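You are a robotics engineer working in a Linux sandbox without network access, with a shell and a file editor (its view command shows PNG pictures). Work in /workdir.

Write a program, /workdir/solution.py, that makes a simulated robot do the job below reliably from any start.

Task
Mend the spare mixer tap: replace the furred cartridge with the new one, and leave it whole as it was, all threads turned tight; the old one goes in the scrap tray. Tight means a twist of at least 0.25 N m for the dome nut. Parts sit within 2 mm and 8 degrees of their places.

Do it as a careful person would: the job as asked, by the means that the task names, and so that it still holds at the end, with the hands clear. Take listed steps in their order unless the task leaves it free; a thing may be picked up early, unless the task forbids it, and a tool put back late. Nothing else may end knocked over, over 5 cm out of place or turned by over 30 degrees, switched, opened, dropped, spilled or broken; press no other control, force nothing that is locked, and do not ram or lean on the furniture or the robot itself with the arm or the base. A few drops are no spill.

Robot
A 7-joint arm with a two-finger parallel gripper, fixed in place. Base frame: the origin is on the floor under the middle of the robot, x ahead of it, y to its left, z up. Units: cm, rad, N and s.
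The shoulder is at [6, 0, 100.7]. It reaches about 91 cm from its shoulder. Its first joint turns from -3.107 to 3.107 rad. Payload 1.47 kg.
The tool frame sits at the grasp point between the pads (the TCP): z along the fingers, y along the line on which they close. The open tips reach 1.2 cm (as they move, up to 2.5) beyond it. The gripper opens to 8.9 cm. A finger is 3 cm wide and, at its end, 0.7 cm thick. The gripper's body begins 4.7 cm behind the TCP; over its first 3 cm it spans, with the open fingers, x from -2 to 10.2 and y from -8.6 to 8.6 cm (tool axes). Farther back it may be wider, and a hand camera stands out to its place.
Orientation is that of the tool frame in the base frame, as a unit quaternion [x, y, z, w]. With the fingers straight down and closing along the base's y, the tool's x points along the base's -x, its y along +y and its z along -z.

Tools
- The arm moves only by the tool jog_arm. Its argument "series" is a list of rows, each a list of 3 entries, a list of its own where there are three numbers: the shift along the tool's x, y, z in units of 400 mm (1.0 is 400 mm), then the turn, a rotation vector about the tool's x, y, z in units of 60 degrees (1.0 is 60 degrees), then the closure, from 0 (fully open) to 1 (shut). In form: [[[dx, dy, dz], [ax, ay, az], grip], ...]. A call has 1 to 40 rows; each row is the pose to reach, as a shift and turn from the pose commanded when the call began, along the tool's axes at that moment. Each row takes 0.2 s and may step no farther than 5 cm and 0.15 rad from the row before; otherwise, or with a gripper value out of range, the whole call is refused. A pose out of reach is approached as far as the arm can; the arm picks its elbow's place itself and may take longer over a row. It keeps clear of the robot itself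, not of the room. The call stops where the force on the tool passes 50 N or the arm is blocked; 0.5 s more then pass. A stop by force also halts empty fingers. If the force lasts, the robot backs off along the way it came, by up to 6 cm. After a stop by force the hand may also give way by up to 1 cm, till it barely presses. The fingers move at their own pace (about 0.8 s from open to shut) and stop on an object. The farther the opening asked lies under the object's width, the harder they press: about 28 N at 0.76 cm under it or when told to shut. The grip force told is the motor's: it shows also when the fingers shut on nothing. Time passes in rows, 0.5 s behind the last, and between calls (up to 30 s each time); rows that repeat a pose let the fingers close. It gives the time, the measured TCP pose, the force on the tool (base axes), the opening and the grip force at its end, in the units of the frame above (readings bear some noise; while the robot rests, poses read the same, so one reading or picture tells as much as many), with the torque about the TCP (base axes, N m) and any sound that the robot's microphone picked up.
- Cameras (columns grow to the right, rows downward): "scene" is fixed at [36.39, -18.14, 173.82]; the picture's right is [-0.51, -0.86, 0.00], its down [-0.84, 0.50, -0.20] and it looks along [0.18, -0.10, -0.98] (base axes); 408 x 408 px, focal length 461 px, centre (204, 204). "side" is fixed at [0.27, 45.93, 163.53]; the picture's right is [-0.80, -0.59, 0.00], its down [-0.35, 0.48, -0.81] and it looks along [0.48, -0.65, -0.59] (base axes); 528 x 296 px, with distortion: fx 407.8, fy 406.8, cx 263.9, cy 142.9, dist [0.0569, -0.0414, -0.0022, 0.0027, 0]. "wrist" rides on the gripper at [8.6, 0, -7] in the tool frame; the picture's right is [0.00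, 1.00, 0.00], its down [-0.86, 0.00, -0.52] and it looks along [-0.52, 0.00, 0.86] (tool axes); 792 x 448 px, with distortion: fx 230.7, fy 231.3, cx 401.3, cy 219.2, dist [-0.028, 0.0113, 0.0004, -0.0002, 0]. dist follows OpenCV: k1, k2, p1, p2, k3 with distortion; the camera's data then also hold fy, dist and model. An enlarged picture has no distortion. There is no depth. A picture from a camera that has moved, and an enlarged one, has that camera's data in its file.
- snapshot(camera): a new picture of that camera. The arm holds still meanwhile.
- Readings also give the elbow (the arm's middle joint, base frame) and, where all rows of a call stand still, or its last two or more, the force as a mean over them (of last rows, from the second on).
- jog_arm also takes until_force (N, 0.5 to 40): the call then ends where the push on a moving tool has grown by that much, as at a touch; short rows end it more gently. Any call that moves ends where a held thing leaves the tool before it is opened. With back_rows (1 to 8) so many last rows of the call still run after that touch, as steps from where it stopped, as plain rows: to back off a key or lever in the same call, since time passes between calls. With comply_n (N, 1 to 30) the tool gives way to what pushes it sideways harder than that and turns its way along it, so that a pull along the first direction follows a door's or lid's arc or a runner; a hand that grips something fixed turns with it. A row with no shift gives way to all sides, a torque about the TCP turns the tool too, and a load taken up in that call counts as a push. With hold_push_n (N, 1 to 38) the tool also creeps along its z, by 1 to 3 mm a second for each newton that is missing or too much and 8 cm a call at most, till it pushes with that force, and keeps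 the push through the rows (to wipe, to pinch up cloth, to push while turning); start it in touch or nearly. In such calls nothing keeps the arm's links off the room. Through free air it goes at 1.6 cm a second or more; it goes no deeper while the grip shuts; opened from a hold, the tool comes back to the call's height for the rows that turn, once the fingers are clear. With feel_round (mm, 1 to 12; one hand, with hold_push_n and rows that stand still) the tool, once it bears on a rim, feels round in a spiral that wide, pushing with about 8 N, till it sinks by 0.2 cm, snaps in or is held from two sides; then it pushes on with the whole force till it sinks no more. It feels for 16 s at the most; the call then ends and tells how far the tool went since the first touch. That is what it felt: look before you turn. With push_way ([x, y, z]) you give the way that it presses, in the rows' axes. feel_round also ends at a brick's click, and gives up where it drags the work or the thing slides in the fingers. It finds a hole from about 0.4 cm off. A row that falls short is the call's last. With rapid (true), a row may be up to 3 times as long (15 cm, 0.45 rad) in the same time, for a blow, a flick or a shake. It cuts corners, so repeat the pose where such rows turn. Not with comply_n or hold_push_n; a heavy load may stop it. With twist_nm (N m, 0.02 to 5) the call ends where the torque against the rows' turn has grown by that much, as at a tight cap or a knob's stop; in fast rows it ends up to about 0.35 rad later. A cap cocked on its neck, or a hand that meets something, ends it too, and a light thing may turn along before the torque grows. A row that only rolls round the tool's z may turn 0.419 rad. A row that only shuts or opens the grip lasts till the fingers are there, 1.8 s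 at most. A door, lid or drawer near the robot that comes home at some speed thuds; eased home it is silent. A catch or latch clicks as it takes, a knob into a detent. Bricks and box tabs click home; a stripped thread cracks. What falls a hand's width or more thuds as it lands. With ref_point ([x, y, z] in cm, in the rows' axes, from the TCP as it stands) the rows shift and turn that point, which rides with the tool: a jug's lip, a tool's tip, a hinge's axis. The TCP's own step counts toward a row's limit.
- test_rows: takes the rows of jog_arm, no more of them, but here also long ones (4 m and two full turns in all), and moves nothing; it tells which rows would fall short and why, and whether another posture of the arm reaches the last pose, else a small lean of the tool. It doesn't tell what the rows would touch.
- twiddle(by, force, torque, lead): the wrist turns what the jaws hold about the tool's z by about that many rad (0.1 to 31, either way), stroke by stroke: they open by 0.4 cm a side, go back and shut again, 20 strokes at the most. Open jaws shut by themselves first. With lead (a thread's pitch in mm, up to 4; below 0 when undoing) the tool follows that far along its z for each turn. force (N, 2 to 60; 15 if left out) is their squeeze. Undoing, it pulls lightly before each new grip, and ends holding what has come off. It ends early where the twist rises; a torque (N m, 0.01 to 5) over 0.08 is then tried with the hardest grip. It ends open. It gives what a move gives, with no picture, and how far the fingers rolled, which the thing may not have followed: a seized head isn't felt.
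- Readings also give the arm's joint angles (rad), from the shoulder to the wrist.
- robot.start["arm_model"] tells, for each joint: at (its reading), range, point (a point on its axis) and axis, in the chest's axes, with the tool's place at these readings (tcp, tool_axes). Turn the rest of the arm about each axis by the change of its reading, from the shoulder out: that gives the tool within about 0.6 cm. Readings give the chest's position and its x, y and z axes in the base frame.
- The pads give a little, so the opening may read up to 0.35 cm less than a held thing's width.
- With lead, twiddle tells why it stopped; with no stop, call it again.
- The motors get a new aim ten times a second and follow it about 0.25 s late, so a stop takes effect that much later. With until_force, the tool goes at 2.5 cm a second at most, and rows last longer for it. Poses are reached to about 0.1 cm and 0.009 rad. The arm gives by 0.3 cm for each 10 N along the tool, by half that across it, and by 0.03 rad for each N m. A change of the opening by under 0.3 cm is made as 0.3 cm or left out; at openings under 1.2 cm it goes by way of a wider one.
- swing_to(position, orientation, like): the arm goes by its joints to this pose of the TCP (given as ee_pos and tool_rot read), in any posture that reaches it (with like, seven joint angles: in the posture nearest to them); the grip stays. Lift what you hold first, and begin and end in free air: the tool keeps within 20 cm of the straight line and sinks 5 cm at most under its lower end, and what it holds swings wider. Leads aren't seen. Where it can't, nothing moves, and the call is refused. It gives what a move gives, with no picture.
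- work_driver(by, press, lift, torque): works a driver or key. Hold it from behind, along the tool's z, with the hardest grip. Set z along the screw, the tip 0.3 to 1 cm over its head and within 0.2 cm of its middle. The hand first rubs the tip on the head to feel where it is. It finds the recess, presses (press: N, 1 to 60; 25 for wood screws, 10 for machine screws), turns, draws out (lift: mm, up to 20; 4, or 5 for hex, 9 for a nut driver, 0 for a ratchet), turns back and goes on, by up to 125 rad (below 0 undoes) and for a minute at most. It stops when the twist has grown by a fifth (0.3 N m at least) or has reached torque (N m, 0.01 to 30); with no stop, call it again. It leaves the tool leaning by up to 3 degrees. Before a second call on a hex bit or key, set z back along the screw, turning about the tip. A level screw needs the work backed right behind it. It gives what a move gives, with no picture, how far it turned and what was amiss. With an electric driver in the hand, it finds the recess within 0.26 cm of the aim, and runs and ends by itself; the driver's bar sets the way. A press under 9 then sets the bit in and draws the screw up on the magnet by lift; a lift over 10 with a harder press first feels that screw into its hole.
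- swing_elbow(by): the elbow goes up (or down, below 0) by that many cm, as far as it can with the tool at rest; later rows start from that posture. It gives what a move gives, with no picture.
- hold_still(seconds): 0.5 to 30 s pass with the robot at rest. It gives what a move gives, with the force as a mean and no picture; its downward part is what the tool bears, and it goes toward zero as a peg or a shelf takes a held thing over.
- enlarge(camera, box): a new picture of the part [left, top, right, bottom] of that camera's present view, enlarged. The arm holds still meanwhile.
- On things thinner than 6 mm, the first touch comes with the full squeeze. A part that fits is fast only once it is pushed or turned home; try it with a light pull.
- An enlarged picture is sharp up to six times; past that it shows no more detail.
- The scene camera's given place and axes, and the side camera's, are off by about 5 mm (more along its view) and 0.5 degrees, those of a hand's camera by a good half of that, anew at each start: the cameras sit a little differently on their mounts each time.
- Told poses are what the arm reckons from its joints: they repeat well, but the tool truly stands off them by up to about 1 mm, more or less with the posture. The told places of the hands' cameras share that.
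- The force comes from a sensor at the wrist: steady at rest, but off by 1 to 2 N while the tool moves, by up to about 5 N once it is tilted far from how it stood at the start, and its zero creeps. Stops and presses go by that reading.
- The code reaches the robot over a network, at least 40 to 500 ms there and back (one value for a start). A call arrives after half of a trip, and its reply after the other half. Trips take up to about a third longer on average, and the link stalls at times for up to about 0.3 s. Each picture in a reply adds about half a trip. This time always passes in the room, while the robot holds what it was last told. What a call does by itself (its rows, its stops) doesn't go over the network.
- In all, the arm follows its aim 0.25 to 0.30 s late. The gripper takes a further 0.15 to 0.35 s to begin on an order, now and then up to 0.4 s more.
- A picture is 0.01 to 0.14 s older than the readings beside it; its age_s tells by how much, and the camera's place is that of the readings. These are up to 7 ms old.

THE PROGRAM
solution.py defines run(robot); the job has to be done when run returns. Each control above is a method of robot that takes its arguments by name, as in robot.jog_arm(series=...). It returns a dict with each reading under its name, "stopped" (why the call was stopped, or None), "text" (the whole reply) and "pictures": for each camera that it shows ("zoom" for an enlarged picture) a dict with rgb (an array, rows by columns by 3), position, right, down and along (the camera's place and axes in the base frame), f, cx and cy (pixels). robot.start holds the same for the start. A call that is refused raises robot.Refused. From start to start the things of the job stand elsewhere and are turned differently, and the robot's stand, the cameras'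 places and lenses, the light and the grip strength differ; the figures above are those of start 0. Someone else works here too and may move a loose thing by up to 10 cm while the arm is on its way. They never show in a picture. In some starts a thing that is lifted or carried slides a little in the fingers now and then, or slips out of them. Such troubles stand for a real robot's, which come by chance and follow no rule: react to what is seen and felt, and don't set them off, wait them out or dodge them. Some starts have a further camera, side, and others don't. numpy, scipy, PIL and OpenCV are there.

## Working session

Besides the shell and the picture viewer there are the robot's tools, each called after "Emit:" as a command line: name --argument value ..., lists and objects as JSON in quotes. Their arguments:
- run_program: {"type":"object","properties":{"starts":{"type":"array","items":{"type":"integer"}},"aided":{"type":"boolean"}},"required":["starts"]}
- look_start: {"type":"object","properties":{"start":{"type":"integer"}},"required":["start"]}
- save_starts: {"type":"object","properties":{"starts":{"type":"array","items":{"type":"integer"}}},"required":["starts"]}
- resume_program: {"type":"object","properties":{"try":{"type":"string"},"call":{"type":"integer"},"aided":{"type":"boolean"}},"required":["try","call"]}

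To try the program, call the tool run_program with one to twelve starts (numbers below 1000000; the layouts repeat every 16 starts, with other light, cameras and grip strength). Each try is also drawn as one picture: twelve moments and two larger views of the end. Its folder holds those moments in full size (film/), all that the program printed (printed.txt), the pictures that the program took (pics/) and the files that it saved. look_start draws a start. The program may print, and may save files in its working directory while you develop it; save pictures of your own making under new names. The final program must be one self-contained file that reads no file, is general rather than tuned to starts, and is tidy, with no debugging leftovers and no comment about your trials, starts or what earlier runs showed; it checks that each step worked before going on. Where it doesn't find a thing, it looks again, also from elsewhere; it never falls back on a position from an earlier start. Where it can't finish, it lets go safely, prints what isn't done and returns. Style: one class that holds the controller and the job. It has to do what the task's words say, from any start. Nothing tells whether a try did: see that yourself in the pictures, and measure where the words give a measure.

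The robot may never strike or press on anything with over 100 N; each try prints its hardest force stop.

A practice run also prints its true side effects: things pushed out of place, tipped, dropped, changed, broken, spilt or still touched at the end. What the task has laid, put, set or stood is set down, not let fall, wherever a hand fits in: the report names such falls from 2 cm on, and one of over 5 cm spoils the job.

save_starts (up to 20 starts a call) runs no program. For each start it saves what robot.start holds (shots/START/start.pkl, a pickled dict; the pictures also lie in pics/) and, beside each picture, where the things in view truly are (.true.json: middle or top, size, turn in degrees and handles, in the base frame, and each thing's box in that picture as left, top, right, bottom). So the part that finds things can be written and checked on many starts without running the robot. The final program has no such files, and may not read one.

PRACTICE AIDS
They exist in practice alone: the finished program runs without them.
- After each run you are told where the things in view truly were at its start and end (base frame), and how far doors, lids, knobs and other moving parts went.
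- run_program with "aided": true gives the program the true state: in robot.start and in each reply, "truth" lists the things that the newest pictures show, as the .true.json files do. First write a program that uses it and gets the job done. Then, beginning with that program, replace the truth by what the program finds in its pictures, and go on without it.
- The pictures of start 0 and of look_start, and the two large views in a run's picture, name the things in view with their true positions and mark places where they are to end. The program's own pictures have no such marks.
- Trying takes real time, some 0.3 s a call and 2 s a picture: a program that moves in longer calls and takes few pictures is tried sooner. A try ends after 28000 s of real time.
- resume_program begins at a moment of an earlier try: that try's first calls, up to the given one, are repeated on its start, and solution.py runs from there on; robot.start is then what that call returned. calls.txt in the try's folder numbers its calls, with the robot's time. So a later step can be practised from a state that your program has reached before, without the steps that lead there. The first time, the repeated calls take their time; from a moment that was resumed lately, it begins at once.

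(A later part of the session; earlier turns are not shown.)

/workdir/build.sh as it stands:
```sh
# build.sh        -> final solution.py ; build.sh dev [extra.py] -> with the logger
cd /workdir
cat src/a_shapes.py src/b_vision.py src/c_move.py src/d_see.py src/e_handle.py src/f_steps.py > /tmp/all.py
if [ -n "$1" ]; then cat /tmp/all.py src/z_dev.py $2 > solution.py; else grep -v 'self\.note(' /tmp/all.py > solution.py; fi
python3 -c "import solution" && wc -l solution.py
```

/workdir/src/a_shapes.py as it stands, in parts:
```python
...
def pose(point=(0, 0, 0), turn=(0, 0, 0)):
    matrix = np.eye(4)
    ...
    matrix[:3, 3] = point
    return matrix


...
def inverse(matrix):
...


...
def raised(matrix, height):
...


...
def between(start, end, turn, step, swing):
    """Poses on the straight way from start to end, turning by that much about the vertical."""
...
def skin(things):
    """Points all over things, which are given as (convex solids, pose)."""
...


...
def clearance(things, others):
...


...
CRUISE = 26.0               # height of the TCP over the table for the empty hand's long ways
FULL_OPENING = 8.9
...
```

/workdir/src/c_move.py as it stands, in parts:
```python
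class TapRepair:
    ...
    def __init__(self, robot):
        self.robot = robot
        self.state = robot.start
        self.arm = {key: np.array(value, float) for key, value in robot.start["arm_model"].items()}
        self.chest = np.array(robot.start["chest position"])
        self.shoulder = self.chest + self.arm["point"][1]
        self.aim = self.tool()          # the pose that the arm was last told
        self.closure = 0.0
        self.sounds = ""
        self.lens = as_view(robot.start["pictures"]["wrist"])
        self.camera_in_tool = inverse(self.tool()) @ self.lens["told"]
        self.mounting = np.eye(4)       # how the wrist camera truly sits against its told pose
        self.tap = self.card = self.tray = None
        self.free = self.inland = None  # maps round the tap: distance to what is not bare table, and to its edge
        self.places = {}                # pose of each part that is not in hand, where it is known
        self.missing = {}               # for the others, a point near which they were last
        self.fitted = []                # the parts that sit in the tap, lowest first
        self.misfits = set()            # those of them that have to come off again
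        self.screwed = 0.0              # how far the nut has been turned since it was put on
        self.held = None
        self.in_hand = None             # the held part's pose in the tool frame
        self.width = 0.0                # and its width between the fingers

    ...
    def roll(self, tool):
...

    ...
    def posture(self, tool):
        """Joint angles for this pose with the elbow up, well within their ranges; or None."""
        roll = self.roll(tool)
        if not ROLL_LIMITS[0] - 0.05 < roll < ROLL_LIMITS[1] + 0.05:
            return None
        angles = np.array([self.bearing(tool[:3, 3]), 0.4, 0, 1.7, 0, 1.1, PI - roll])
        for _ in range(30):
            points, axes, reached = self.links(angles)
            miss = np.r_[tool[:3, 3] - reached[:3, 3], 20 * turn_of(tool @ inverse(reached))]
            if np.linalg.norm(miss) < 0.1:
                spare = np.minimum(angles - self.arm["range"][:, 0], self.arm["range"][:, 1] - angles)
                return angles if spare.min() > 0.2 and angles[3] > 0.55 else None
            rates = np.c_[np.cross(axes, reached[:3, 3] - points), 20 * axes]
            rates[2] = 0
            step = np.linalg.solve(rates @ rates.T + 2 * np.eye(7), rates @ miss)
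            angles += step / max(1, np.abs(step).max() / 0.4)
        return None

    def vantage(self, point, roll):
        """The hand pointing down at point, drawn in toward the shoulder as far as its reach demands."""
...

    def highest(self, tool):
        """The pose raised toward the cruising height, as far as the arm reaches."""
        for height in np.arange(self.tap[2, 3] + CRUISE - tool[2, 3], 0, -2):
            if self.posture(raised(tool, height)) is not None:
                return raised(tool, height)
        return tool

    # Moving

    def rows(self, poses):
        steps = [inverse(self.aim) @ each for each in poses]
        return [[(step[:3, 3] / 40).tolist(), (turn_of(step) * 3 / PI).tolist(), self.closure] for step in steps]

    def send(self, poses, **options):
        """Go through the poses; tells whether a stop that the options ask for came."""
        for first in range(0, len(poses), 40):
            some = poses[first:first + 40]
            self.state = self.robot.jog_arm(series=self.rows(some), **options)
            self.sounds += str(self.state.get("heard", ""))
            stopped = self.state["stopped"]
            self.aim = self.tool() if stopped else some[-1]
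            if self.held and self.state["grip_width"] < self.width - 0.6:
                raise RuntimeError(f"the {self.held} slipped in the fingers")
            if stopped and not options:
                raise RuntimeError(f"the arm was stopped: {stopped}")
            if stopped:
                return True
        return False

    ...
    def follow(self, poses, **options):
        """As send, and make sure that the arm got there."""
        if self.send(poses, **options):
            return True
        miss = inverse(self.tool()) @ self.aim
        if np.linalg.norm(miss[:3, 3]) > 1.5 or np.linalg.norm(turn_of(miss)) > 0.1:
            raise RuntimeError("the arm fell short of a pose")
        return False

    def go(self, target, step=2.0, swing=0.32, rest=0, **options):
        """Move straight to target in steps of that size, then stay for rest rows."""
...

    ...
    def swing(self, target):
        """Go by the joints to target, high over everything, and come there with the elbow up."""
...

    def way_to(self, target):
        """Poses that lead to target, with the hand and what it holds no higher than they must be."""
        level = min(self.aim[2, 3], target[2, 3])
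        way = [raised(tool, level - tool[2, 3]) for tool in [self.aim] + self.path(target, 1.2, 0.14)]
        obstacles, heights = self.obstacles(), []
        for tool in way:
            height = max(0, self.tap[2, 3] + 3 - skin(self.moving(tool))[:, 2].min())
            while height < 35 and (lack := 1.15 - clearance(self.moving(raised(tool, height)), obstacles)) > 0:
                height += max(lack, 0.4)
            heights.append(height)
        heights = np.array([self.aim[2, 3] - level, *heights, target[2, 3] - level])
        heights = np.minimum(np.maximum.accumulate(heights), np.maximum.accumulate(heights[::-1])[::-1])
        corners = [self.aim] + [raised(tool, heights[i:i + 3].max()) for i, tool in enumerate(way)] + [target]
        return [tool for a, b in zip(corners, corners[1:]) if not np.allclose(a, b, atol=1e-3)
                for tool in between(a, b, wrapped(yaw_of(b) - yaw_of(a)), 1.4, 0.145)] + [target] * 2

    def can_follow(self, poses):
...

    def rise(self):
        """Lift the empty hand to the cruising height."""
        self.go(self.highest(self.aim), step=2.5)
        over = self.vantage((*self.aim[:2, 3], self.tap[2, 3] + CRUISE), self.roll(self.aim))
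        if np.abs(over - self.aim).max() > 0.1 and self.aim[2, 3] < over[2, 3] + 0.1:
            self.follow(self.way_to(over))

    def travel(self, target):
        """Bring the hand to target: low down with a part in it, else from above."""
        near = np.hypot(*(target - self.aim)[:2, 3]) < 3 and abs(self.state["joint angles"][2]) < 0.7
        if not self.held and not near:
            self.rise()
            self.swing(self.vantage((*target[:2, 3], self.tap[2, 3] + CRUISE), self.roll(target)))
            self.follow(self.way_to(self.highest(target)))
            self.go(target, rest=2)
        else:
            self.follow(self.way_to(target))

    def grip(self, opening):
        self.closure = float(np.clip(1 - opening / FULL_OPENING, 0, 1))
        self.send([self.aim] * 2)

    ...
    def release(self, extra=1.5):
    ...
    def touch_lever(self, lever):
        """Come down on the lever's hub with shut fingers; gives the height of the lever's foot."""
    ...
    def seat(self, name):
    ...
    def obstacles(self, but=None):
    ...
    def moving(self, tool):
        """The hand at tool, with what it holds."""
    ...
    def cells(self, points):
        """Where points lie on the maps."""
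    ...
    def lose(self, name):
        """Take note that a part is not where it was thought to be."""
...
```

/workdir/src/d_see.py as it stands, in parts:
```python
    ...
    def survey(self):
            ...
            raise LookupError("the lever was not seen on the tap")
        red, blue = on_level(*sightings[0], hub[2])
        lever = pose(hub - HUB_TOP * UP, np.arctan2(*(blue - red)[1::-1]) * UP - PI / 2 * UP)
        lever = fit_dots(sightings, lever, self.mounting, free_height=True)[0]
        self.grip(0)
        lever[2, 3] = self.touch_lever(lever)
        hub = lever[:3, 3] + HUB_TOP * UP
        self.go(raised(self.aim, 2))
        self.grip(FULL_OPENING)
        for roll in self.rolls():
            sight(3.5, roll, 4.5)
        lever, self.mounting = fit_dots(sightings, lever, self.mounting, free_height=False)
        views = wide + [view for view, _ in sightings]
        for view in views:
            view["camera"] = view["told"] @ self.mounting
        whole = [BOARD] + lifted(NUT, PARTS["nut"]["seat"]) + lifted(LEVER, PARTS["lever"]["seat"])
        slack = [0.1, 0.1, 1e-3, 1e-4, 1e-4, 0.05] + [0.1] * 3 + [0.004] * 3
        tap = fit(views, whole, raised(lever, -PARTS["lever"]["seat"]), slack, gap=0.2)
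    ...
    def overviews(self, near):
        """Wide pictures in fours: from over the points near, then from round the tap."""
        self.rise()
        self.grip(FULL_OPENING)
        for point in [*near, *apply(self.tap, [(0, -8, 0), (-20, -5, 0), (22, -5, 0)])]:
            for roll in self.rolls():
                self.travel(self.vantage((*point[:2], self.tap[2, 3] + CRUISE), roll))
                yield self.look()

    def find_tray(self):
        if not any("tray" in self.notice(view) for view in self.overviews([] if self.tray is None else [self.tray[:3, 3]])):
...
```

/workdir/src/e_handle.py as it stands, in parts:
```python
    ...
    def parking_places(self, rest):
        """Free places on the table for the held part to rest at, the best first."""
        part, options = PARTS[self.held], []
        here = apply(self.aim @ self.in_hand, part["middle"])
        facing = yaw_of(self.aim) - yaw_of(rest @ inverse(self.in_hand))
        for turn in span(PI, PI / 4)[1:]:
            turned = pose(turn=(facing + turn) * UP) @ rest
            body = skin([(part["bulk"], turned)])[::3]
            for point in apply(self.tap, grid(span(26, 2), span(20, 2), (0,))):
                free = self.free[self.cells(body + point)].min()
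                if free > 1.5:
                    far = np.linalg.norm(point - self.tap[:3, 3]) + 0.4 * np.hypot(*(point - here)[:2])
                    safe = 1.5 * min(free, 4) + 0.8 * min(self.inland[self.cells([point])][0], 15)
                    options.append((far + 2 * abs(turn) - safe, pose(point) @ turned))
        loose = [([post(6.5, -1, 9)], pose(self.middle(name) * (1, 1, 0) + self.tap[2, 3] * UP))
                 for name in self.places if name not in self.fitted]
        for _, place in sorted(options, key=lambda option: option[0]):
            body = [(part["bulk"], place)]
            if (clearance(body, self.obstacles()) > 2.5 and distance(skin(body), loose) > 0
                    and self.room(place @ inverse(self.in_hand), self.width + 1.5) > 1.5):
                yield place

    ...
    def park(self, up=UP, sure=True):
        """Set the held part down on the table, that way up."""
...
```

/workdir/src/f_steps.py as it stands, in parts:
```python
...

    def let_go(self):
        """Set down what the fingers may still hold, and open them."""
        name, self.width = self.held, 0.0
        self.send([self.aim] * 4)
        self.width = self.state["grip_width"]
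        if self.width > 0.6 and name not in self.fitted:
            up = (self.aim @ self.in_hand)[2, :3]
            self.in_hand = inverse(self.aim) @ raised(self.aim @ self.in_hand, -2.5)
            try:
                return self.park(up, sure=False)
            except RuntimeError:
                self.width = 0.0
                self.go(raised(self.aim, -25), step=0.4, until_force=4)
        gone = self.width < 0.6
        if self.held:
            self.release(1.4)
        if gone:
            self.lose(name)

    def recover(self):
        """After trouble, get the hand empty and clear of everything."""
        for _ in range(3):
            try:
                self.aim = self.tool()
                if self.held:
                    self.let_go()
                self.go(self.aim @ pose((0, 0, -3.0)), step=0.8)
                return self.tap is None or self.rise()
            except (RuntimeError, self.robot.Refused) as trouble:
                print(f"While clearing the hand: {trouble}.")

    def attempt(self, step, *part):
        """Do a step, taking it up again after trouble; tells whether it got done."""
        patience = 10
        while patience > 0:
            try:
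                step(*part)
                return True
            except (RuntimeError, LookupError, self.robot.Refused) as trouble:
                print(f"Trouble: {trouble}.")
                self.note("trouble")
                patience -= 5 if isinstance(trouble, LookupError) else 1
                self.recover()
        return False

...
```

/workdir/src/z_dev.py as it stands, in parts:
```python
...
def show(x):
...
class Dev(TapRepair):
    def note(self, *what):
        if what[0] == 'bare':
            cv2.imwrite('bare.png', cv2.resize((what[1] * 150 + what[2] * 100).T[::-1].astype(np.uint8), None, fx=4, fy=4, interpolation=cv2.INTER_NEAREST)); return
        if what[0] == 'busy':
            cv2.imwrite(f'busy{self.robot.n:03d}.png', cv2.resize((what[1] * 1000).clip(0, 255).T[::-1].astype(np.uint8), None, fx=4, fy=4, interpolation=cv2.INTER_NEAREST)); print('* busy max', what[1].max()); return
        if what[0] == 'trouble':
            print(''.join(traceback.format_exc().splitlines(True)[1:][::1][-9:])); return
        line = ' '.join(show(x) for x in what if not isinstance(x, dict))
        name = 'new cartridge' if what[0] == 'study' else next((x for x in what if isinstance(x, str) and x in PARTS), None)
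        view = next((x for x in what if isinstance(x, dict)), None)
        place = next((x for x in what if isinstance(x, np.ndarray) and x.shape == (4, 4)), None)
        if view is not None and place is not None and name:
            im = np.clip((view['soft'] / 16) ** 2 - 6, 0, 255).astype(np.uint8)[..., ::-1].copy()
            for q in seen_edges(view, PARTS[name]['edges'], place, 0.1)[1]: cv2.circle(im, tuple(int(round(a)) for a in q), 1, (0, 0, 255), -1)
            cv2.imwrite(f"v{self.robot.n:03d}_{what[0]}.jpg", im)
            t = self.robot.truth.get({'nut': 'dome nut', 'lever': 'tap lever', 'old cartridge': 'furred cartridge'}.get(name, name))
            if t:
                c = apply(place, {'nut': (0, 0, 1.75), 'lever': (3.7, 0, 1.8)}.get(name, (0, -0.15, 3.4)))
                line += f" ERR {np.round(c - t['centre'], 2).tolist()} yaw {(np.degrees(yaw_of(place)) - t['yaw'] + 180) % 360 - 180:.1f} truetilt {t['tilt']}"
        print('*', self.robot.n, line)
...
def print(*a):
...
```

```bash
cd /workdir && python3 - <<'EOF'
def sub(f, a, b):
    s=open(f).read(); assert s.count(a)==1,(f,a,s.count(a)); open(f,'w').write(s.replace(a,b))
def cut(f, start, end, b):
    s=open(f).read(); i=s.index(start); j=s.index(end,i); open(f,'w').write(s[:i]+b+s[j:])
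M='src/c_move.py'
sub(M,'''if spare.min() > 0.2 and angles[3] > 0.55 else None''','''if spare.min() > 0.2 and angles[3] > 0.55 and angles[5] > 0.3 else None''')
cut(M,'    def highest(','    # Moving','')
sub(M,'''            if self.held and self.state["grip_width"] < self.width - 0.6:
                raise RuntimeError(f"the {self.held} slipped in the fingers")
''','''            if self.held and ("left the tool" in str(stopped) or self.state["grip_width"] < 0.5):
                name = self.held
                self.release()
                self.lose(name)
                raise RuntimeError(f"the {name} slipped out of the fingers")
            if self.held and self.state["grip_width"] < self.width - 0.6:
                raise RuntimeError(f"the {self.held} slipped in the fingers")
''')
sub(M,'''            raise RuntimeError("the arm fell short of a pose")
''','''            self.aim = self.tool()
            raise RuntimeError("the arm fell short of a pose")
''')
sub(M,'''        obstacles, heights = self.obstacles(), []
        for tool in way:
            height = max(0, self.tap[2, 3] + 3 - skin(self.moving(tool))[:, 2].min())
            while height < 35 and (lack := 1.15 - clearance(self.moving(raised(tool, height)), obstacles)) > 0:
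''','''        obstacles, heights = self.obstacles(), []
        margin = 1.15 if self.held else np.clip(clearance(self.moving(target), obstacles) - 0.05, 0.3, 1.15)
        for tool in way:
            height = max(0, self.tap[2, 3] + (3 if self.held else 8) - skin(self.moving(tool))[:, 2].min())
            while height < 35 and (lack := margin - clearance(self.moving(raised(tool, height)), obstacles)) > 0:
''')
cut(M,'    def rise(','    def grip(','''    def rise(self):
        """Lift the empty hand to the cruising height, or as near to it as the arm reaches."""
        height = self.tap[2, 3] + CRUISE - self.aim[2, 3]
        if height > 0.7:
            self.send(between(self.aim, raised(self.aim, height), 0, 2.0, 0.1))
            self.aim = self.tool()
        if self.aim[2, 3] < self.tap[2, 3] + CRUISE - 9:
            raise RuntimeError("the arm does not rise")

    def travel(self, target):
        """Bring the hand to target: low down with a part in it, else from above."""
        near = np.hypot(*(target - self.aim)[:2, 3]) < 4 and abs(self.state["joint angles"][2]) < 0.7
        way = self.way_to(target) if self.held or near else None
        if not self.held and not (near and self.can_follow(way)):
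            self.rise()
            self.swing(self.vantage((*target[:2, 3], self.tap[2, 3] + CRUISE), self.roll(target)))
            way = self.way_to(target)
        self.follow(way)

''')
F='src/f_steps.py'
sub(F,'''        self.aim = self.tool()
        left = self.touch_lever(seat)''','''        self.go(raised(self.aim, self.tool()[2, 3] - self.aim[2, 3] + 1.0), step=0.5)
        left = self.touch_lever(seat)''')
cut(F,'    def let_go(','    def attempt(','''    def let_go(self):
        """Set down what the fingers still hold, and open them."""
        name, self.width = self.held, self.state["grip_width"]
        if name not in self.fitted:
            place = self.aim @ self.in_hand
            self.in_hand = inverse(self.aim) @ raised(place, -2.5)
            try:
                return self.park(place[2, :3], sure=False)
            except RuntimeError:
                if not self.held:
                    return
            self.width = self.state["grip_width"]
            self.go(raised(self.aim, -25), step=0.4, until_force=4)
        self.release(1.4)
        self.places[name] = self.seat(name) if name in self.fitted else self.places[name]
        if name not in self.fitted or name in self.misfits:
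            self.lose(name)

    def recover(self):
        """Get the hand empty and clear of everything."""
        for _ in range(3):
            try:
                if self.held:
                    self.let_go()
                if self.tap is None:
                    return self.go(raised(self.aim, 3.0))
                if self.aim[2, 3] < self.tap[2, 3] + CRUISE - 3:
                    self.go(self.aim @ pose((0, 0, -3.0)), step=0.8)
                return self.rise()
            except (RuntimeError, self.robot.Refused) as trouble:
                print(f"While clearing the hand: {trouble}.")

''')
H='src/e_handle.py'
sub(H,'''0.8 * min(self.inland[self.cells([point])][0], 15)''','''min(self.inland[self.cells([point])][0], 22)''')
sub('src/d_see.py','''        self.rise()
        self.grip(FULL_OPENING)
''','''        self.grip(FULL_OPENING)
''')
EOF
sed -i 's/    if TRACE\[-1\]\[:1\] not in .\.\* .: builtins.print(TRACE\[-1\]\[:150\])/    if TRACE[-1][:1] not in ".* " and TRACE.count(TRACE[-1]) < 3: builtins.print(TRACE[-1][:150])/' src/z_dev.py; grep -n "builtins.print" src/z_dev.py; sh build.sh dev
```

```text
59:    if TRACE[-1][:1] not in ".* " and TRACE.count(TRACE[-1]) < 3: builtins.print(TRACE[-1][:150])
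1571 solution.py
```

Emit:
run_program --starts '[1,3,5,6,7,8]' --aided true

```text
start 1: the program ran to its end; ended at 655 s after 335 calls; force stops 0; side effects: none; picture: runs/013_start1/film.png
truly, at the start (base frame, cm): new cartridge middle [66.4, -23.4, 77.4], turned -30.0 degrees; dome nut middle [58.5, -28.5, 86.1], turned -90.0 degrees; tap lever middle [58.5, -32.2, 89.9], turned -90.0 degrees; mixer scrap top [48.5, -50.5, 74.4], turned -90.0 degrees
truly, at the end (base frame, cm): new cartridge middle [58.4, -28.5, 86.4], turned -90.0 degrees; dome nut middle [58.5, -28.5, 86.1], turned -69.0 degrees; tap lever middle [58.5, -32.2, 89.9], turned -90.0 degrees; furred cartridge middle [48.4, -50.5, 77.8], turned 144.0 degrees; mixer scrap top [48.5, -50.5, 74.4], turned -90.0 degrees; leaflet middle [86.3, -38.7, 87.3], turned -99.0 degrees; scrap tray middle [48.5, -50.5, 75.2], turned -90.0 degrees
truly, parts that move: green gift box right inner wall turns from 90 (shut) to 0 (open) degrees: 0 at the start, 0 to 0 on the way, 0 at the end
Trouble: the old cartridge slipped out of the fingers.
The tap is mended.
cpu 54

start 3: the program ran to its end; ended at 706 s after 336 calls; force stops 0; side effects: none; picture: runs/013_start3/film.png
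truly, at the start (base frame, cm): new cartridge middle [62.6, -14.8, 77.4], turned -161.0 degrees; dome nut middle [63.5, -23.5, 86.1], turned -90.0 degrees; tap lever middle [63.5, -27.2, 89.9], turned -90.0 degrees; mixer scrap top [53.5, -45.5, 74.4], turned -90.0 degrees
truly, at the end (base frame, cm): new cartridge middle [63.3, -23.5, 86.4], turned -89.0 degrees; dome nut middle [63.5, -23.5, 86.1], turned 26.0 degrees; tap lever middle [63.5, -27.2, 89.9], turned -90.0 degrees; furred cartridge middle [53.2, -45.6, 77.8], turned -32.0 degrees; mixer scrap top [53.5, -45.5, 74.4], turned -90.0 degrees; leaflet middle [88.4, -28.6, 87.3], turned -70.0 degrees; scrap tray middle [53.5, -45.5, 75.2], turned -90.0 degrees
truly, parts that move: green gift box right inner wall turns from 90 (shut) to 0 (open) degrees: 0 at the start, 0 to 0 on the way, 0 at the end; green gift box right wall top turns from 90 (shut) to 0 (open) degrees: 0 at the start, 0 to 0 on the way, 0 at the end
Trouble: the nut is not where it was.
Trouble: the lever slipped out of the fingers.
The tap is mended.
cpu 67

start 5: the program ran to its end; ended at 528 s after 277 calls; force stops 0; side effects: none; picture: runs/013_start5/film.png
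truly, at the start (base frame, cm): new cartridge middle [51.4, 2.2, 77.4], turned -108.0 degrees; dome nut middle [63.5, -13.5, 86.1], turned -90.0 degrees; tap lever middle [63.5, -17.2, 89.9], turned -90.0 degrees; mixer scrap top [53.5, -35.5, 74.4], turned -90.0 degrees
truly, at the end (base frame, cm): new cartridge middle [63.4, -13.5, 86.4], turned -90.0 degrees; dome nut middle [63.5, -13.5, 86.1], turned 26.0 degrees; tap lever middle [63.5, -17.2, 89.9], turned -90.0 degrees; furred cartridge middle [53.4, -35.7, 77.8], turned -30.0 degrees; mixer scrap top [53.5, -35.5, 74.4], turned -90.0 degrees; scrap tray middle [53.5, -35.5, 75.2], turned -90.0 degrees; leaflet middle [95.2, -19.8, 87.3], turned -89.0 degrees
truly, parts that move: green gift box right inner wall turns from 90 (shut) to 0 (open) degrees: 0 at the start, 0 to 0 on the way, 0 at the end
The tap is mended.
cpu 34

start 6: the program ran to its end; ended at 568 s after 261 calls; force stops 0; side effects: none; picture: runs/013_start6/film.png
truly, at the start (base frame, cm): new cartridge middle [55.9, -6.9, 77.4], turned 17.0 degrees; dome nut middle [58.5, -18.5, 86.1], turned -90.0 degrees; tap lever middle [58.5, -22.2, 89.9], turned -90.0 degrees; mixer scrap top [48.5, -40.5, 74.4], turned -90.0 degrees; scrap tray middle [48.5, -40.5, 75.2], turned -90.0 degrees
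truly, at the end (base frame, cm): new cartridge middle [58.3, -18.5, 86.4], turned -90.0 degrees; dome nut middle [58.5, -18.5, 86.1], turned 46.0 degrees; tap lever middle [58.5, -22.2, 89.9], turned -90.0 degrees; furred cartridge middle [48.5, -40.6, 77.8], turned -30.0 degrees; mixer scrap top [48.5, -40.5, 74.4], turned -90.0 degrees; leaflet middle [80.2, -33.4, 87.3], turned -82.0 degrees; scrap tray middle [48.5, -40.5, 75.2], turned -90.0 degrees
truly, parts that move: green gift box right inner wall turns from 90 (shut) to 0 (open) degrees: 0 at the start, 0 to 0 on the way, 0 at the end; green gift box right wall top turns from 90 (shut) to 0 (open) degrees: 0 at the start, 0 to 0 on the way, 0 at the end
The tap is mended.
cpu 32

start 7: the program ran to its end; ended at 630 s after 327 calls; force stops 0; side effects: none; picture: runs/013_start7/film.png
truly, at the start (base frame, cm): new cartridge middle [63.6, -6.4, 77.4], turned 72.0 degrees; dome nut middle [63.5, -18.5, 86.1], turned -90.0 degrees; tap lever middle [63.5, -22.2, 89.9], turned -90.0 degrees; mixer scrap top [53.5, -40.5, 74.4], turned -90.0 degrees; scrap tray middle [53.5, -40.5, 75.2], turned -90.0 degrees
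truly, at the end (base frame, cm): new cartridge middle [63.4, -18.5, 86.4], turned -90.0 degrees; dome nut middle [63.5, -18.5, 86.1], turned 42.0 degrees; tap lever middle [63.5, -22.2, 89.9], turned -90.0 degrees; furred cartridge middle [53.4, -40.7, 77.8], turned -29.0 degrees; mixer scrap top [53.5, -40.5, 74.4], turned -90.0 degrees; leaflet middle [81.1, -33.6, 87.3], turned -94.0 degrees; scrap tray middle [53.5, -40.5, 75.2], turned -90.0 degrees
truly, parts that move: green gift box right inner wall turns from 90 (shut) to 0 (open) degrees: 0 at the start, 0 to 0 on the way, 0 at the end
Trouble: the old cartridge slipped out of the fingers.
The tap is mended.
cpu 56

start 8: the program ran to its end; ended at 599 s after 304 calls; force stops 0; side effects: none; picture: runs/013_start8/film.png
truly, at the start (base frame, cm): new cartridge middle [60.7, -9.4, 77.4], turned 98.0 degrees; dome nut middle [63.5, -23.5, 86.1], turned -90.0 degrees; tap lever middle [63.5, -27.2, 89.9], turned -90.0 degrees; mixer scrap top [53.5, -45.5, 74.4], turned -90.0 degrees
truly, at the end (base frame, cm): new cartridge middle [63.3, -23.5, 86.4], turned -90.0 degrees; dome nut middle [63.5, -23.5, 86.1], turned 43.0 degrees; tap lever middle [63.5, -27.2, 89.9], turned -90.0 degrees; furred cartridge middle [53.3, -45.6, 77.8], turned -30.0 degrees; mixer scrap top [53.5, -45.5, 74.4], turned -90.0 degrees; leaflet middle [81.3, -37.5, 87.3], turned -96.0 degrees; scrap tray middle [53.5, -45.5, 75.2], turned -90.0 degrees
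truly, parts that move: green gift box right inner wall turns from 90 (shut) to 0 (open) degrees: 0 at the start, 0 to 0 on the way, 0 at the end
Trouble: the lever is not where it was.
The tap is mended.
cpu 57
```

```bash
cd /workdir && sh build.sh && cp solution.py old/solution_v2.py && cp -r src old/src_v2
```

```text
1487 solution.py
```

Emit:
run_program --starts '[9,10,11,12]'

```text
start 9: the program ran to its end; ended at 572 s after 277 calls; force stops 0; side effects: none; picture: runs/014_start9/film.png
truly, at the start (base frame, cm): new cartridge middle [52.6, -6.0, 77.4], turned 112.0 degrees; dome nut middle [63.5, -13.5, 86.1], turned -90.0 degrees; tap lever middle [63.5, -17.2, 89.9], turned -90.0 degrees; mixer scrap top [53.5, -35.5, 74.4], turned -90.0 degrees; scrap tray middle [53.5, -35.5, 75.2], turned -90.0 degrees
truly, at the end (base frame, cm): new cartridge middle [63.3, -13.5, 86.4], turned -89.0 degrees; dome nut middle [63.5, -13.5, 86.1], turned 10.0 degrees; tap lever middle [63.5, -17.2, 89.9], turned -90.0 degrees; furred cartridge middle [53.3, -35.6, 77.8], turned -30.0 degrees; mixer scrap top [53.5, -35.5, 74.4], turned -90.0 degrees; scrap tray middle [53.5, -35.5, 75.2], turned -90.0 degrees; leaflet middle [94.9, -7.6, 87.3], turned -100.0 degrees
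truly, parts that move: green gift box right inner wall turns from 90 (shut) to 0 (open) degrees: 0 at the start, 0 to 0 on the way, 0 at the end
Trouble: the nut slipped out of the fingers.
The tap is mended.

start 10: the program ran to its end; ended at 612 s after 291 calls; force stops 0; side effects: none; picture: runs/014_start10/film.png
truly, at the start (base frame, cm): new cartridge middle [60.3, -2.9, 77.4], turned 57.0 degrees; dome nut middle [58.5, -18.5, 86.1], turned -90.0 degrees; tap lever middle [58.5, -22.2, 89.9], turned -90.0 degrees; mixer scrap top [48.5, -40.5, 74.4], turned -90.0 degrees
truly, at the end (base frame, cm): new cartridge middle [58.3, -18.5, 86.4], turned -90.0 degrees; dome nut middle [58.5, -18.5, 86.1], turned 179.0 degrees; tap lever middle [58.5, -22.2, 89.9], turned -90.0 degrees; furred cartridge middle [48.4, -40.7, 77.8], turned -30.0 degrees; mixer scrap top [48.5, -40.5, 74.4], turned -90.0 degrees; leaflet middle [85.3, -12.2, 87.3], turned -105.0 degrees; scrap tray middle [48.5, -40.5, 75.2], turned -90.0 degrees
truly, parts that move: green gift box right inner wall turns from 90 (shut) to 0 (open) degrees: 0 at the start, 0 to 0 on the way, 0 at the end
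Trouble: the nut slipped out of the fingers.
The tap is mended.

start 11: the program ran to its end; ended at 534 s after 252 calls; force stops 0; side effects: none; picture: runs/014_start11/film.png
truly, at the start (base frame, cm): new cartridge middle [49.2, -6.0, 77.4], turned -55.0 degrees; dome nut middle [58.5, -13.5, 86.1], turned -90.0 degrees; tap lever middle [58.5, -17.2, 89.9], turned -90.0 degrees; mixer scrap top [48.5, -35.5, 74.4], turned -90.0 degrees
truly, at the end (base frame, cm): new cartridge middle [58.3, -13.5, 86.4], turned -90.0 degrees; dome nut middle [58.5, -13.5, 86.1], turned 30.0 degrees; tap lever middle [58.5, -17.2, 89.9], turned -90.0 degrees; furred cartridge middle [48.3, -35.7, 77.8], turned -30.0 degrees; mixer scrap top [48.5, -35.5, 74.4], turned -90.0 degrees; leaflet middle [85.0, -6.8, 87.3], turned -96.0 degrees; scrap tray middle [48.5, -35.5, 75.2], turned -90.0 degrees
truly, parts that move: green gift box right inner wall turns from 90 (shut) to 0 (open) degrees: 0 at the start, 0 to 0 on the way, 0 at the end
The tap is mended.

start 12: the program ran to its end; ended at 585 s after 266 calls; force stops 0; side effects: none; picture: runs/014_start12/film.png
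truly, at the start (base frame, cm): new cartridge middle [60.9, -10.7, 77.4], turned 61.0 degrees; dome nut middle [68.5, -23.5, 86.1], turned -90.0 degrees; tap lever middle [68.5, -27.2, 89.9], turned -90.0 degrees; mixer scrap top [58.5, -45.5, 74.4], turned -90.0 degrees
truly, at the end (base frame, cm): new cartridge middle [68.3, -23.5, 86.4], turned -89.0 degrees; dome nut middle [68.5, -23.5, 86.1], turned 20.0 degrees; tap lever middle [68.5, -27.2, 89.9], turned -90.0 degrees; furred cartridge middle [58.5, -45.6, 77.8], turned -30.0 degrees; mixer scrap top [58.5, -45.5, 74.4], turned -90.0 degrees; scrap tray middle [58.5, -45.5, 75.2], turned -90.0 degrees; leaflet middle [98.5, -37.8, 87.3], turned -111.0 degrees
truly, parts that move: green gift box right inner wall turns from 90 (shut) to 0 (open) degrees: 0 at the start, 0 to 0 on the way, 0 at the end
The tap is mended.
```

```bash
cd /workdir && ls runs | tail -5 && cmp solution.py old/solution_v2.py && for s in 1 3 7 8; do echo == $s; grep "examine\|regrip\|tight\|pressed\|^Trouble" runs/013_start$s/trace.txt | grep '^[*T]' | cut -c1-200; done
```

```text
013_start8
014_start10
014_start11
014_start12
014_start9
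== 1
Trouble: the old cartridge slipped out of the fingers.
* 127 examine old cartridge 0.16 False <[59.58, -31.77, 86.41] yaw -0.3 tilt 4.7> [58.45, -28.55, 83.03] ERR [20.53, -3.6, 14.2] yaw 179.7 truetilt 90
* 154 examine old cartridge 0.49 False <[38.83, -31.7, 75.78] yaw -90.1 tilt 91.1> [39.43, -28.54, 74.04] ERR [-0.12, -0.11, 0.11] yaw 89.9 truetilt 90
* 159 regrip old cartridge <[38.83, -31.7, 75.78] yaw -90.1 tilt 91.1> <[38.83, -28.44, 77.11] yaw -90.1 tilt 154.2> 3.5 [0 0 1]
* 288 tight 18.86
* 330 pressed 0.11 -0.0 [-1.39, 1.17, 16.76] snap
== 3
Trouble: the nut is not where it was.
* 191 examine nut 0.53 False <[53.41, -10.31, 74.04] yaw 2.8 tilt 0.1> [53.39, -10.23, 74.07] ERR [0.01, -0.11, -0.01] yaw -37.2 truetilt 0
* 242 tight 18.87
Trouble: the lever slipped out of the fingers.
* 288 examine lever 0.58 False <[61.15, -6.59, 74.05] yaw -56.9 tilt 0.1> [62.95, -9.47, 74.06] ERR [0.07, -0.09, 0.04] yaw 0.1 truetilt 0
* 331 pressed 0.15 0.02 [-1.78, 0.97, 31.71] snap
== 7
Trouble: the old cartridge slipped out of the fingers.
* 139 examine old cartridge 0.51 False <[60.17, -33.7, 73.92] yaw -3.9 tilt 0.5> [60.91, -34.17, 74.01] ERR [0.03, -0.15, -0.08] yaw -140.9 truetilt 0
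* 144 regrip old cartridge <[60.17, -33.7, 73.92] yaw -153.9 tilt 0.0> <[59.3, -34.13, 77.29] yaw -153.9 tilt 128.4> 3.5 [0 0 1]
* 277 tight 19.02
* 322 pressed 0.11 0.01 [-2.72, 0.93, 22.02] snap
== 8
* 219 tight 18.96
Trouble: the lever is not where it was.
* 255 examine lever 0.61 False <[76.96, -5.23, 74.06] yaw 2.4 tilt 0.3> [80.01, -5.39, 74.02] ERR [-0.13, 0.12, 0.04] yaw 0.4 truetilt 0
* 299 pressed 0.13 -0.0 [-2.3, 1.1, 31.13] snap
```

View /workdir/runs/014_start10/film.png

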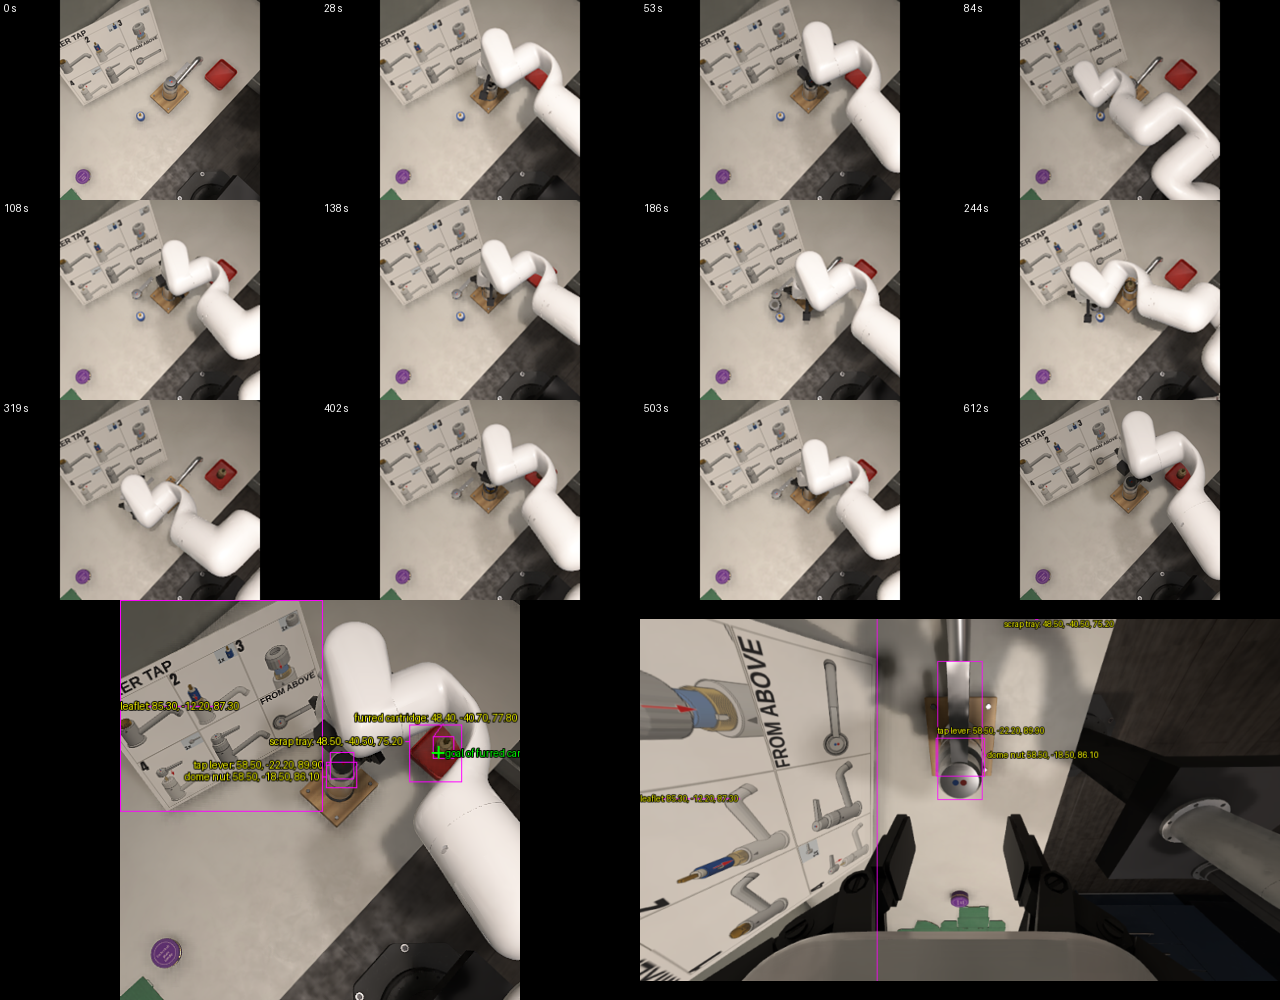

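```bash
cd /workdir && cat > sub.py <<'EOF'
def sub(f, a, b):
    f='/workdir/src/'+f; s=open(f).read(); assert s.count(a)==1,(f,a,s.count(a)); open(f,'w').write(s.replace(a,b))
def cut(f, start, end, b):
    f='/workdir/src/'+f; s=open(f).read(); i=s.index(start); j=s.index(end,i); open(f,'w').write(s[:i]+b+s[j:])
EOF
python3 - <<'EOF'
from sub import *
sub('d_see.py','''        self.grip(FULL_OPENING)
        for point in [*near,''','''        for point in [*near,''')
sub('d_see.py','''                self.travel(self.vantage((*point[:2], self.tap[2, 3] + CRUISE), roll))
''','''                self.travel(self.vantage((*point[:2], self.tap[2, 3] + CRUISE), roll))
                if self.closure:
                    self.grip(FULL_OPENING)
''')
sub('e_handle.py','''                    safe = 1.5 * min(free, 4) + min(self.inland[self.cells([point])][0], 22)
''','''                    far += max(0, np.hypot(*(point - self.shoulder)[:2]) - 60)
                    safe = 1.5 * min(free, 4) + min(self.inland[self.cells([point])][0], 22)
''')
sub('z_dev.py','''            print(''.join(''','''            pickle.dump({k: v for k, v in self.__dict__.items() if k not in ('robot', 'state', 'lens', 'rng')}, open(f'state{self.robot.n:03d}.pkl', 'wb'))
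            print(''.join(''')
sub('z_dev.py','''[1:][::1][-9:])); return''','''[1:][::1][-9:])) if 'slipped out' not in traceback.format_exc() and 'let go on purpose' not in traceback.format_exc() else None; return''')
EOF
cat > drop.py <<'EOF'

_follow = Dev.follow
def _drop(self, poses, **options):
    if not hasattr(self, 'rng'):
        self.rng = np.random.default_rng(int(self.robot.start['pictures']['wrist']['rgb'].sum()) % 100000); self.drops = {}
    name = self.held
    if name and len(poses) > 6 and not options and name not in self.fitted and sys._getframe(1).f_code.co_name == 'travel' \
            and self.drops.get(name, 0) < (2 if name in ('nut', 'lever') else 1) and self.rng.random() < (0.45 if name in ('nut', 'lever') else 0.85):
        self.drops[name] = self.drops.get(name, 0) + 1
        self.send(poses[:self.rng.integers(1, len(poses))])
        print('* drop', name, show(inverse(self.tap) @ self.tool() @ self.in_hand))
        self.release(); self.lose(name)
        raise RuntimeError(f"the {name} was let go on purpose")
    return _follow(self, poses, **options)
Dev.follow = _drop
EOF
cat > rep.sh <<'EOF'
for d in /workdir/runs/$1_start*; do echo "== ${d##*/}"; grep -h "^\* drop\|examine\|regrip\|^Trouble\|^Not\|^While\|^The\|Error" $d/trace.txt | grep -v '^\. \|^  \|on purpose\|^RuntimeError\|^LookupError' | sed 's/ERR \(\[[^]]*\]\) yaw [-0-9.]*/E\1/' | cut -c1-175; done
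EOF
sh build.sh dev drop.py
```

```text
1589 solution.py
```

Emit:
run_program --starts '[2,4,13,14,15]' --aided true

```text
start 2: the program ran to its end; ended at 373 s after 194 calls; force stops 0; side effects: mixer worn was dropped, not set down; picture: runs/015_start2/film.png
truly, at the start (base frame, cm): new cartridge middle [55.0, 34.4, 77.4], turned -158.0 degrees; dome nut middle [43.8, 38.9, 86.1], turned -45.0 degrees; tap lever middle [46.5, 36.3, 89.9], turned -45.0 degrees; mixer scrap top [52.3, 16.3, 74.4], turned -45.0 degrees
truly, at the end (base frame, cm): new cartridge middle [55.0, 34.4, 77.4], turned -158.0 degrees; dome nut middle [44.8, 50.6, 75.7], turned -122.0 degrees; tap lever middle [37.1, 43.5, 75.8], turned 27.0 degrees; furred cartridge middle [44.7, 28.7, 75.7], turned 46.0 degrees; mixer scrap top [52.3, 16.3, 74.4], turned -45.0 degrees; scrap tray middle [52.3, 16.3, 75.2], turned -45.0 degrees; leaflet middle [69.7, 52.4, 87.3], turned -31.0 degrees
Trouble: the lever was let go on purpose.
Trouble: the nut was let go on purpose.
Trouble: the old cartridge was let go on purpose.
Trouble: the old cartridge lies where the fingers cannot take it.
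Trouble: the old cartridge lies where the fingers cannot take it.
Not done: scrapping the furred cartridge, fitting the new cartridge, screwing the nut on tight, pressing the lever home.
cpu 81

start 4: the program ran to its end; ended at 380 s after 198 calls; force stops 0; side effects: mixer worn was dropped, not set down; picture: runs/015_start4/film.png
truly, at the start (base frame, cm): new cartridge middle [56.8, -15.3, 77.4], turned -9.0 degrees; dome nut middle [68.5, -23.5, 86.1], turned -90.0 degrees; tap lever middle [68.5, -27.2, 89.9], turned -90.0 degrees; mixer scrap top [58.5, -45.5, 74.4], turned -90.0 degrees
truly, at the end (base frame, cm): new cartridge middle [56.8, -15.3, 77.4], turned -9.0 degrees; dome nut middle [68.6, -9.5, 75.8], turned 41.0 degrees; tap lever middle [65.4, 3.4, 75.3], turned 62.0 degrees; furred cartridge middle [63.7, -6.9, 75.8], turned 8.0 degrees; mixer scrap top [58.5, -45.5, 74.4], turned -90.0 degrees; scrap tray middle [58.5, -45.5, 75.2], turned -90.0 degrees; leaflet middle [86.3, -23.3, 87.3], turned -97.0 degrees
truly, parts that move: green gift box right inner wall turns from 90 (shut) to 0 (open) degrees: 0 at the start, 0 to 0 on the way, 0 at the end; green gift box right wall top turns from 90 (shut) to 0 (open) degrees: 0 at the start, 0 to 0 on the way, 0 at the end; green gift box right outer wall turns from 90 (shut) to 0 (open) degrees: -0 at the start, -0 to -0 on the way, -0 at the end; green gift box right back ear turns from 90 (shut) to 0 (open) degrees: 0 at the start, 0 to 0 on the way, 0 at the end; green gift box right front ear turns from 90 (shut) to 0 (open) degrees: -0 at the start, -0 to -0 on the way, -0 at the end
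Trouble: the lever was let go on purpose.
Trouble: the old cartridge was let go on purpose.
Trouble: the old cartridge lies where the fingers cannot take it.
Trouble: the old cartridge lies where the fingers cannot take it.
Not done: scrapping the furred cartridge, fitting the new cartridge, screwing the nut on tight, pressing the lever home.
cpu 71

start 13: the program ran to its end; ended at 375 s after 211 calls; force stops 0; side effects: mixer worn was dropped, not set down; picture: runs/015_start13/film.png
truly, at the start (base frame, cm): new cartridge middle [64.9, -1.4, 77.4], turned 9.0 degrees; dome nut middle [63.5, -13.5, 86.1], turned -90.0 degrees; tap lever middle [63.5, -17.2, 89.9], turned -90.0 degrees; mixer scrap top [53.5, -35.5, 74.4], turned -90.0 degrees
truly, at the end (base frame, cm): new cartridge middle [64.9, -1.4, 77.4], turned 9.0 degrees; dome nut middle [90.9, -75.4, 76.9], turned -79.0 degrees; tap lever middle [49.3, -13.9, 75.8], turned -158.0 degrees; furred cartridge middle [51.2, -20.8, 75.9], turned 95.0 degrees; mixer scrap top [53.5, -35.5, 74.4], turned -90.0 degrees; scrap tray middle [53.5, -35.5, 75.2], turned -90.0 degrees
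truly, parts that move: green gift box right inner wall turns from 90 (shut) to 0 (open) degrees: 0 at the start, 0 to 0 on the way, 0 at the end; green gift box right outer wall turns from 90 (shut) to 0 (open) degrees: -0 at the start, -0 to -0 on the way, -0 at the end; green gift box right back ear turns from 90 (shut) to 0 (open) degrees: 0 at the start, 0 to 0 on the way, 0 at the end; green gift box right lid wing turns from 90 (shut) to 0 (open) degrees: 0 at the start, 0 to 0 on the way, 0 at the end; green gift box back wall turns from 90 (shut) to 0 (open) degrees: -0 at the start, -0 to -0 on the way, -0 at the end; green gift box lid turns from 90 (shut) to 0 (open) degrees: -0 at the start, -0 to -0 on the way, -0 at the end; green gift box tuck flap turns from 90 (shut) to 0 (open) degrees: -0 at the start, -0 to -0 on the way, -0 at the end; green gift box right wall top turns from 90 (shut) to 0 (open) degrees: 0 at the start, 0 to 0 on the way, 0 at the end
Trouble: the nut was let go on purpose.
Trouble: the old cartridge was let go on purpose.
Trouble: the old cartridge lies where the fingers cannot take it.
Trouble: the old cartridge lies where the fingers cannot take it.
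Not done: scrapping the furred cartridge, fitting the new cartridge, screwing the nut on tight, pressing the lever home.
cpu 56

start 14: the program ran to its end; ended at 1490 s after 612 calls; force stops 0; side effects: none; picture: runs/015_start14/film.png
truly, at the start (base frame, cm): new cartridge middle [60.5, 3.9, 77.4], turned -39.0 degrees; dome nut middle [63.5, -13.5, 86.1], turned -90.0 degrees; tap lever middle [63.5, -17.2, 89.9], turned -90.0 degrees; mixer scrap top [53.5, -35.5, 74.4], turned -90.0 degrees; scrap tray middle [53.5, -35.5, 75.2], turned -90.0 degrees
truly, at the end (base frame, cm): new cartridge middle [63.3, -13.5, 86.4], turned -90.0 degrees; dome nut middle [63.5, -13.5, 86.1], turned 39.0 degrees; tap lever middle [63.5, -17.2, 89.9], turned -90.0 degrees; furred cartridge middle [53.6, -35.4, 77.8], turned -34.0 degrees; mixer scrap top [53.5, -35.5, 74.4], turned -90.0 degrees; leaflet middle [92.1, -24.5, 87.3], turned -87.0 degrees; scrap tray middle [53.5, -35.5, 75.2], turned -90.0 degrees
truly, parts that move: green gift box right inner wall turns from 90 (shut) to 0 (open) degrees: 0 at the start, 0 to 0 on the way, 0 at the end
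Trouble: the nut was let go on purpose.
Trouble: the old cartridge was let go on purpose.
Trouble: the new cartridge was let go on purpose.
Trouble: the lever was let go on purpose.
Trouble: the lever was let go on purpose.
The tap is mended.
cpu 210

start 15: the program ran to its end; ended at 1450 s after 723 calls; force stops 0; side effects: none; picture: runs/015_start15/film.png
truly, at the start (base frame, cm): new cartridge middle [77.4, -5.7, 77.4], turned 161.0 degrees; dome nut middle [68.5, -13.5, 86.1], turned -90.0 degrees; tap lever middle [68.5, -17.2, 89.9], turned -90.0 degrees; mixer scrap top [58.5, -35.5, 74.4], turned -90.0 degrees
truly, at the end (base frame, cm): new cartridge middle [58.3, -35.6, 77.8], turned -18.0 degrees; dome nut middle [56.5, -13.6, 75.8], turned -50.0 degrees; tap lever middle [63.3, -0.7, 75.8], turned -135.0 degrees; furred cartridge middle [69.0, -12.8, 88.2], turned -147.0 degrees; mixer scrap top [58.5, -35.5, 74.4], turned -90.0 degrees; leaflet middle [100.2, -19.3, 87.3], turned -102.0 degrees; scrap tray middle [58.5, -35.5, 75.2], turned -90.0 degrees
truly, parts that move: green gift box right inner wall turns from 90 (shut) to 0 (open) degrees: 0 at the start, 0 to 0 on the way, 0 at the end; green gift box right wall top turns from 90 (shut) to 0 (open) degrees: 0 at the start, 0 to 0 on the way, 0 at the end; green gift box right outer wall turns from 90 (shut) to 0 (open) degrees: -0 at the start, -0 to -0 on the way, -0 at the end; green gift box right back ear turns from 90 (shut) to 0 (open) degrees: 0 at the start, 0 to 0 on the way, 0 at the end; green gift box right lid wing turns from 90 (shut) to 0 (open) degrees: 0 at the start, 0 to 0 on the way, 0 at the end; green gift box back wall turns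 from 90 (shut) to 0 (open) degrees: -0 at the start, -0 to -0 on the way, -0 at the end; green gift box lid turns from 90 (shut) to 0 (open) degrees: -0 at the start, -0 to -0 on the way, -0 at the end; green gift box right front ear turns from 90 (shut) to 0 (open) degrees: -0 at the start, -0 to -0 on the way, -0 at the end
Trouble: the old cartridge was let go on purpose.
Trouble: the new cartridge does not stand where it was seen.
Trouble: the new cartridge was not found.
Trouble: the new cartridge was not found.
Not done: fitting the new cartridge, screwing the nut on tight, pressing the lever home.
cpu 401
```

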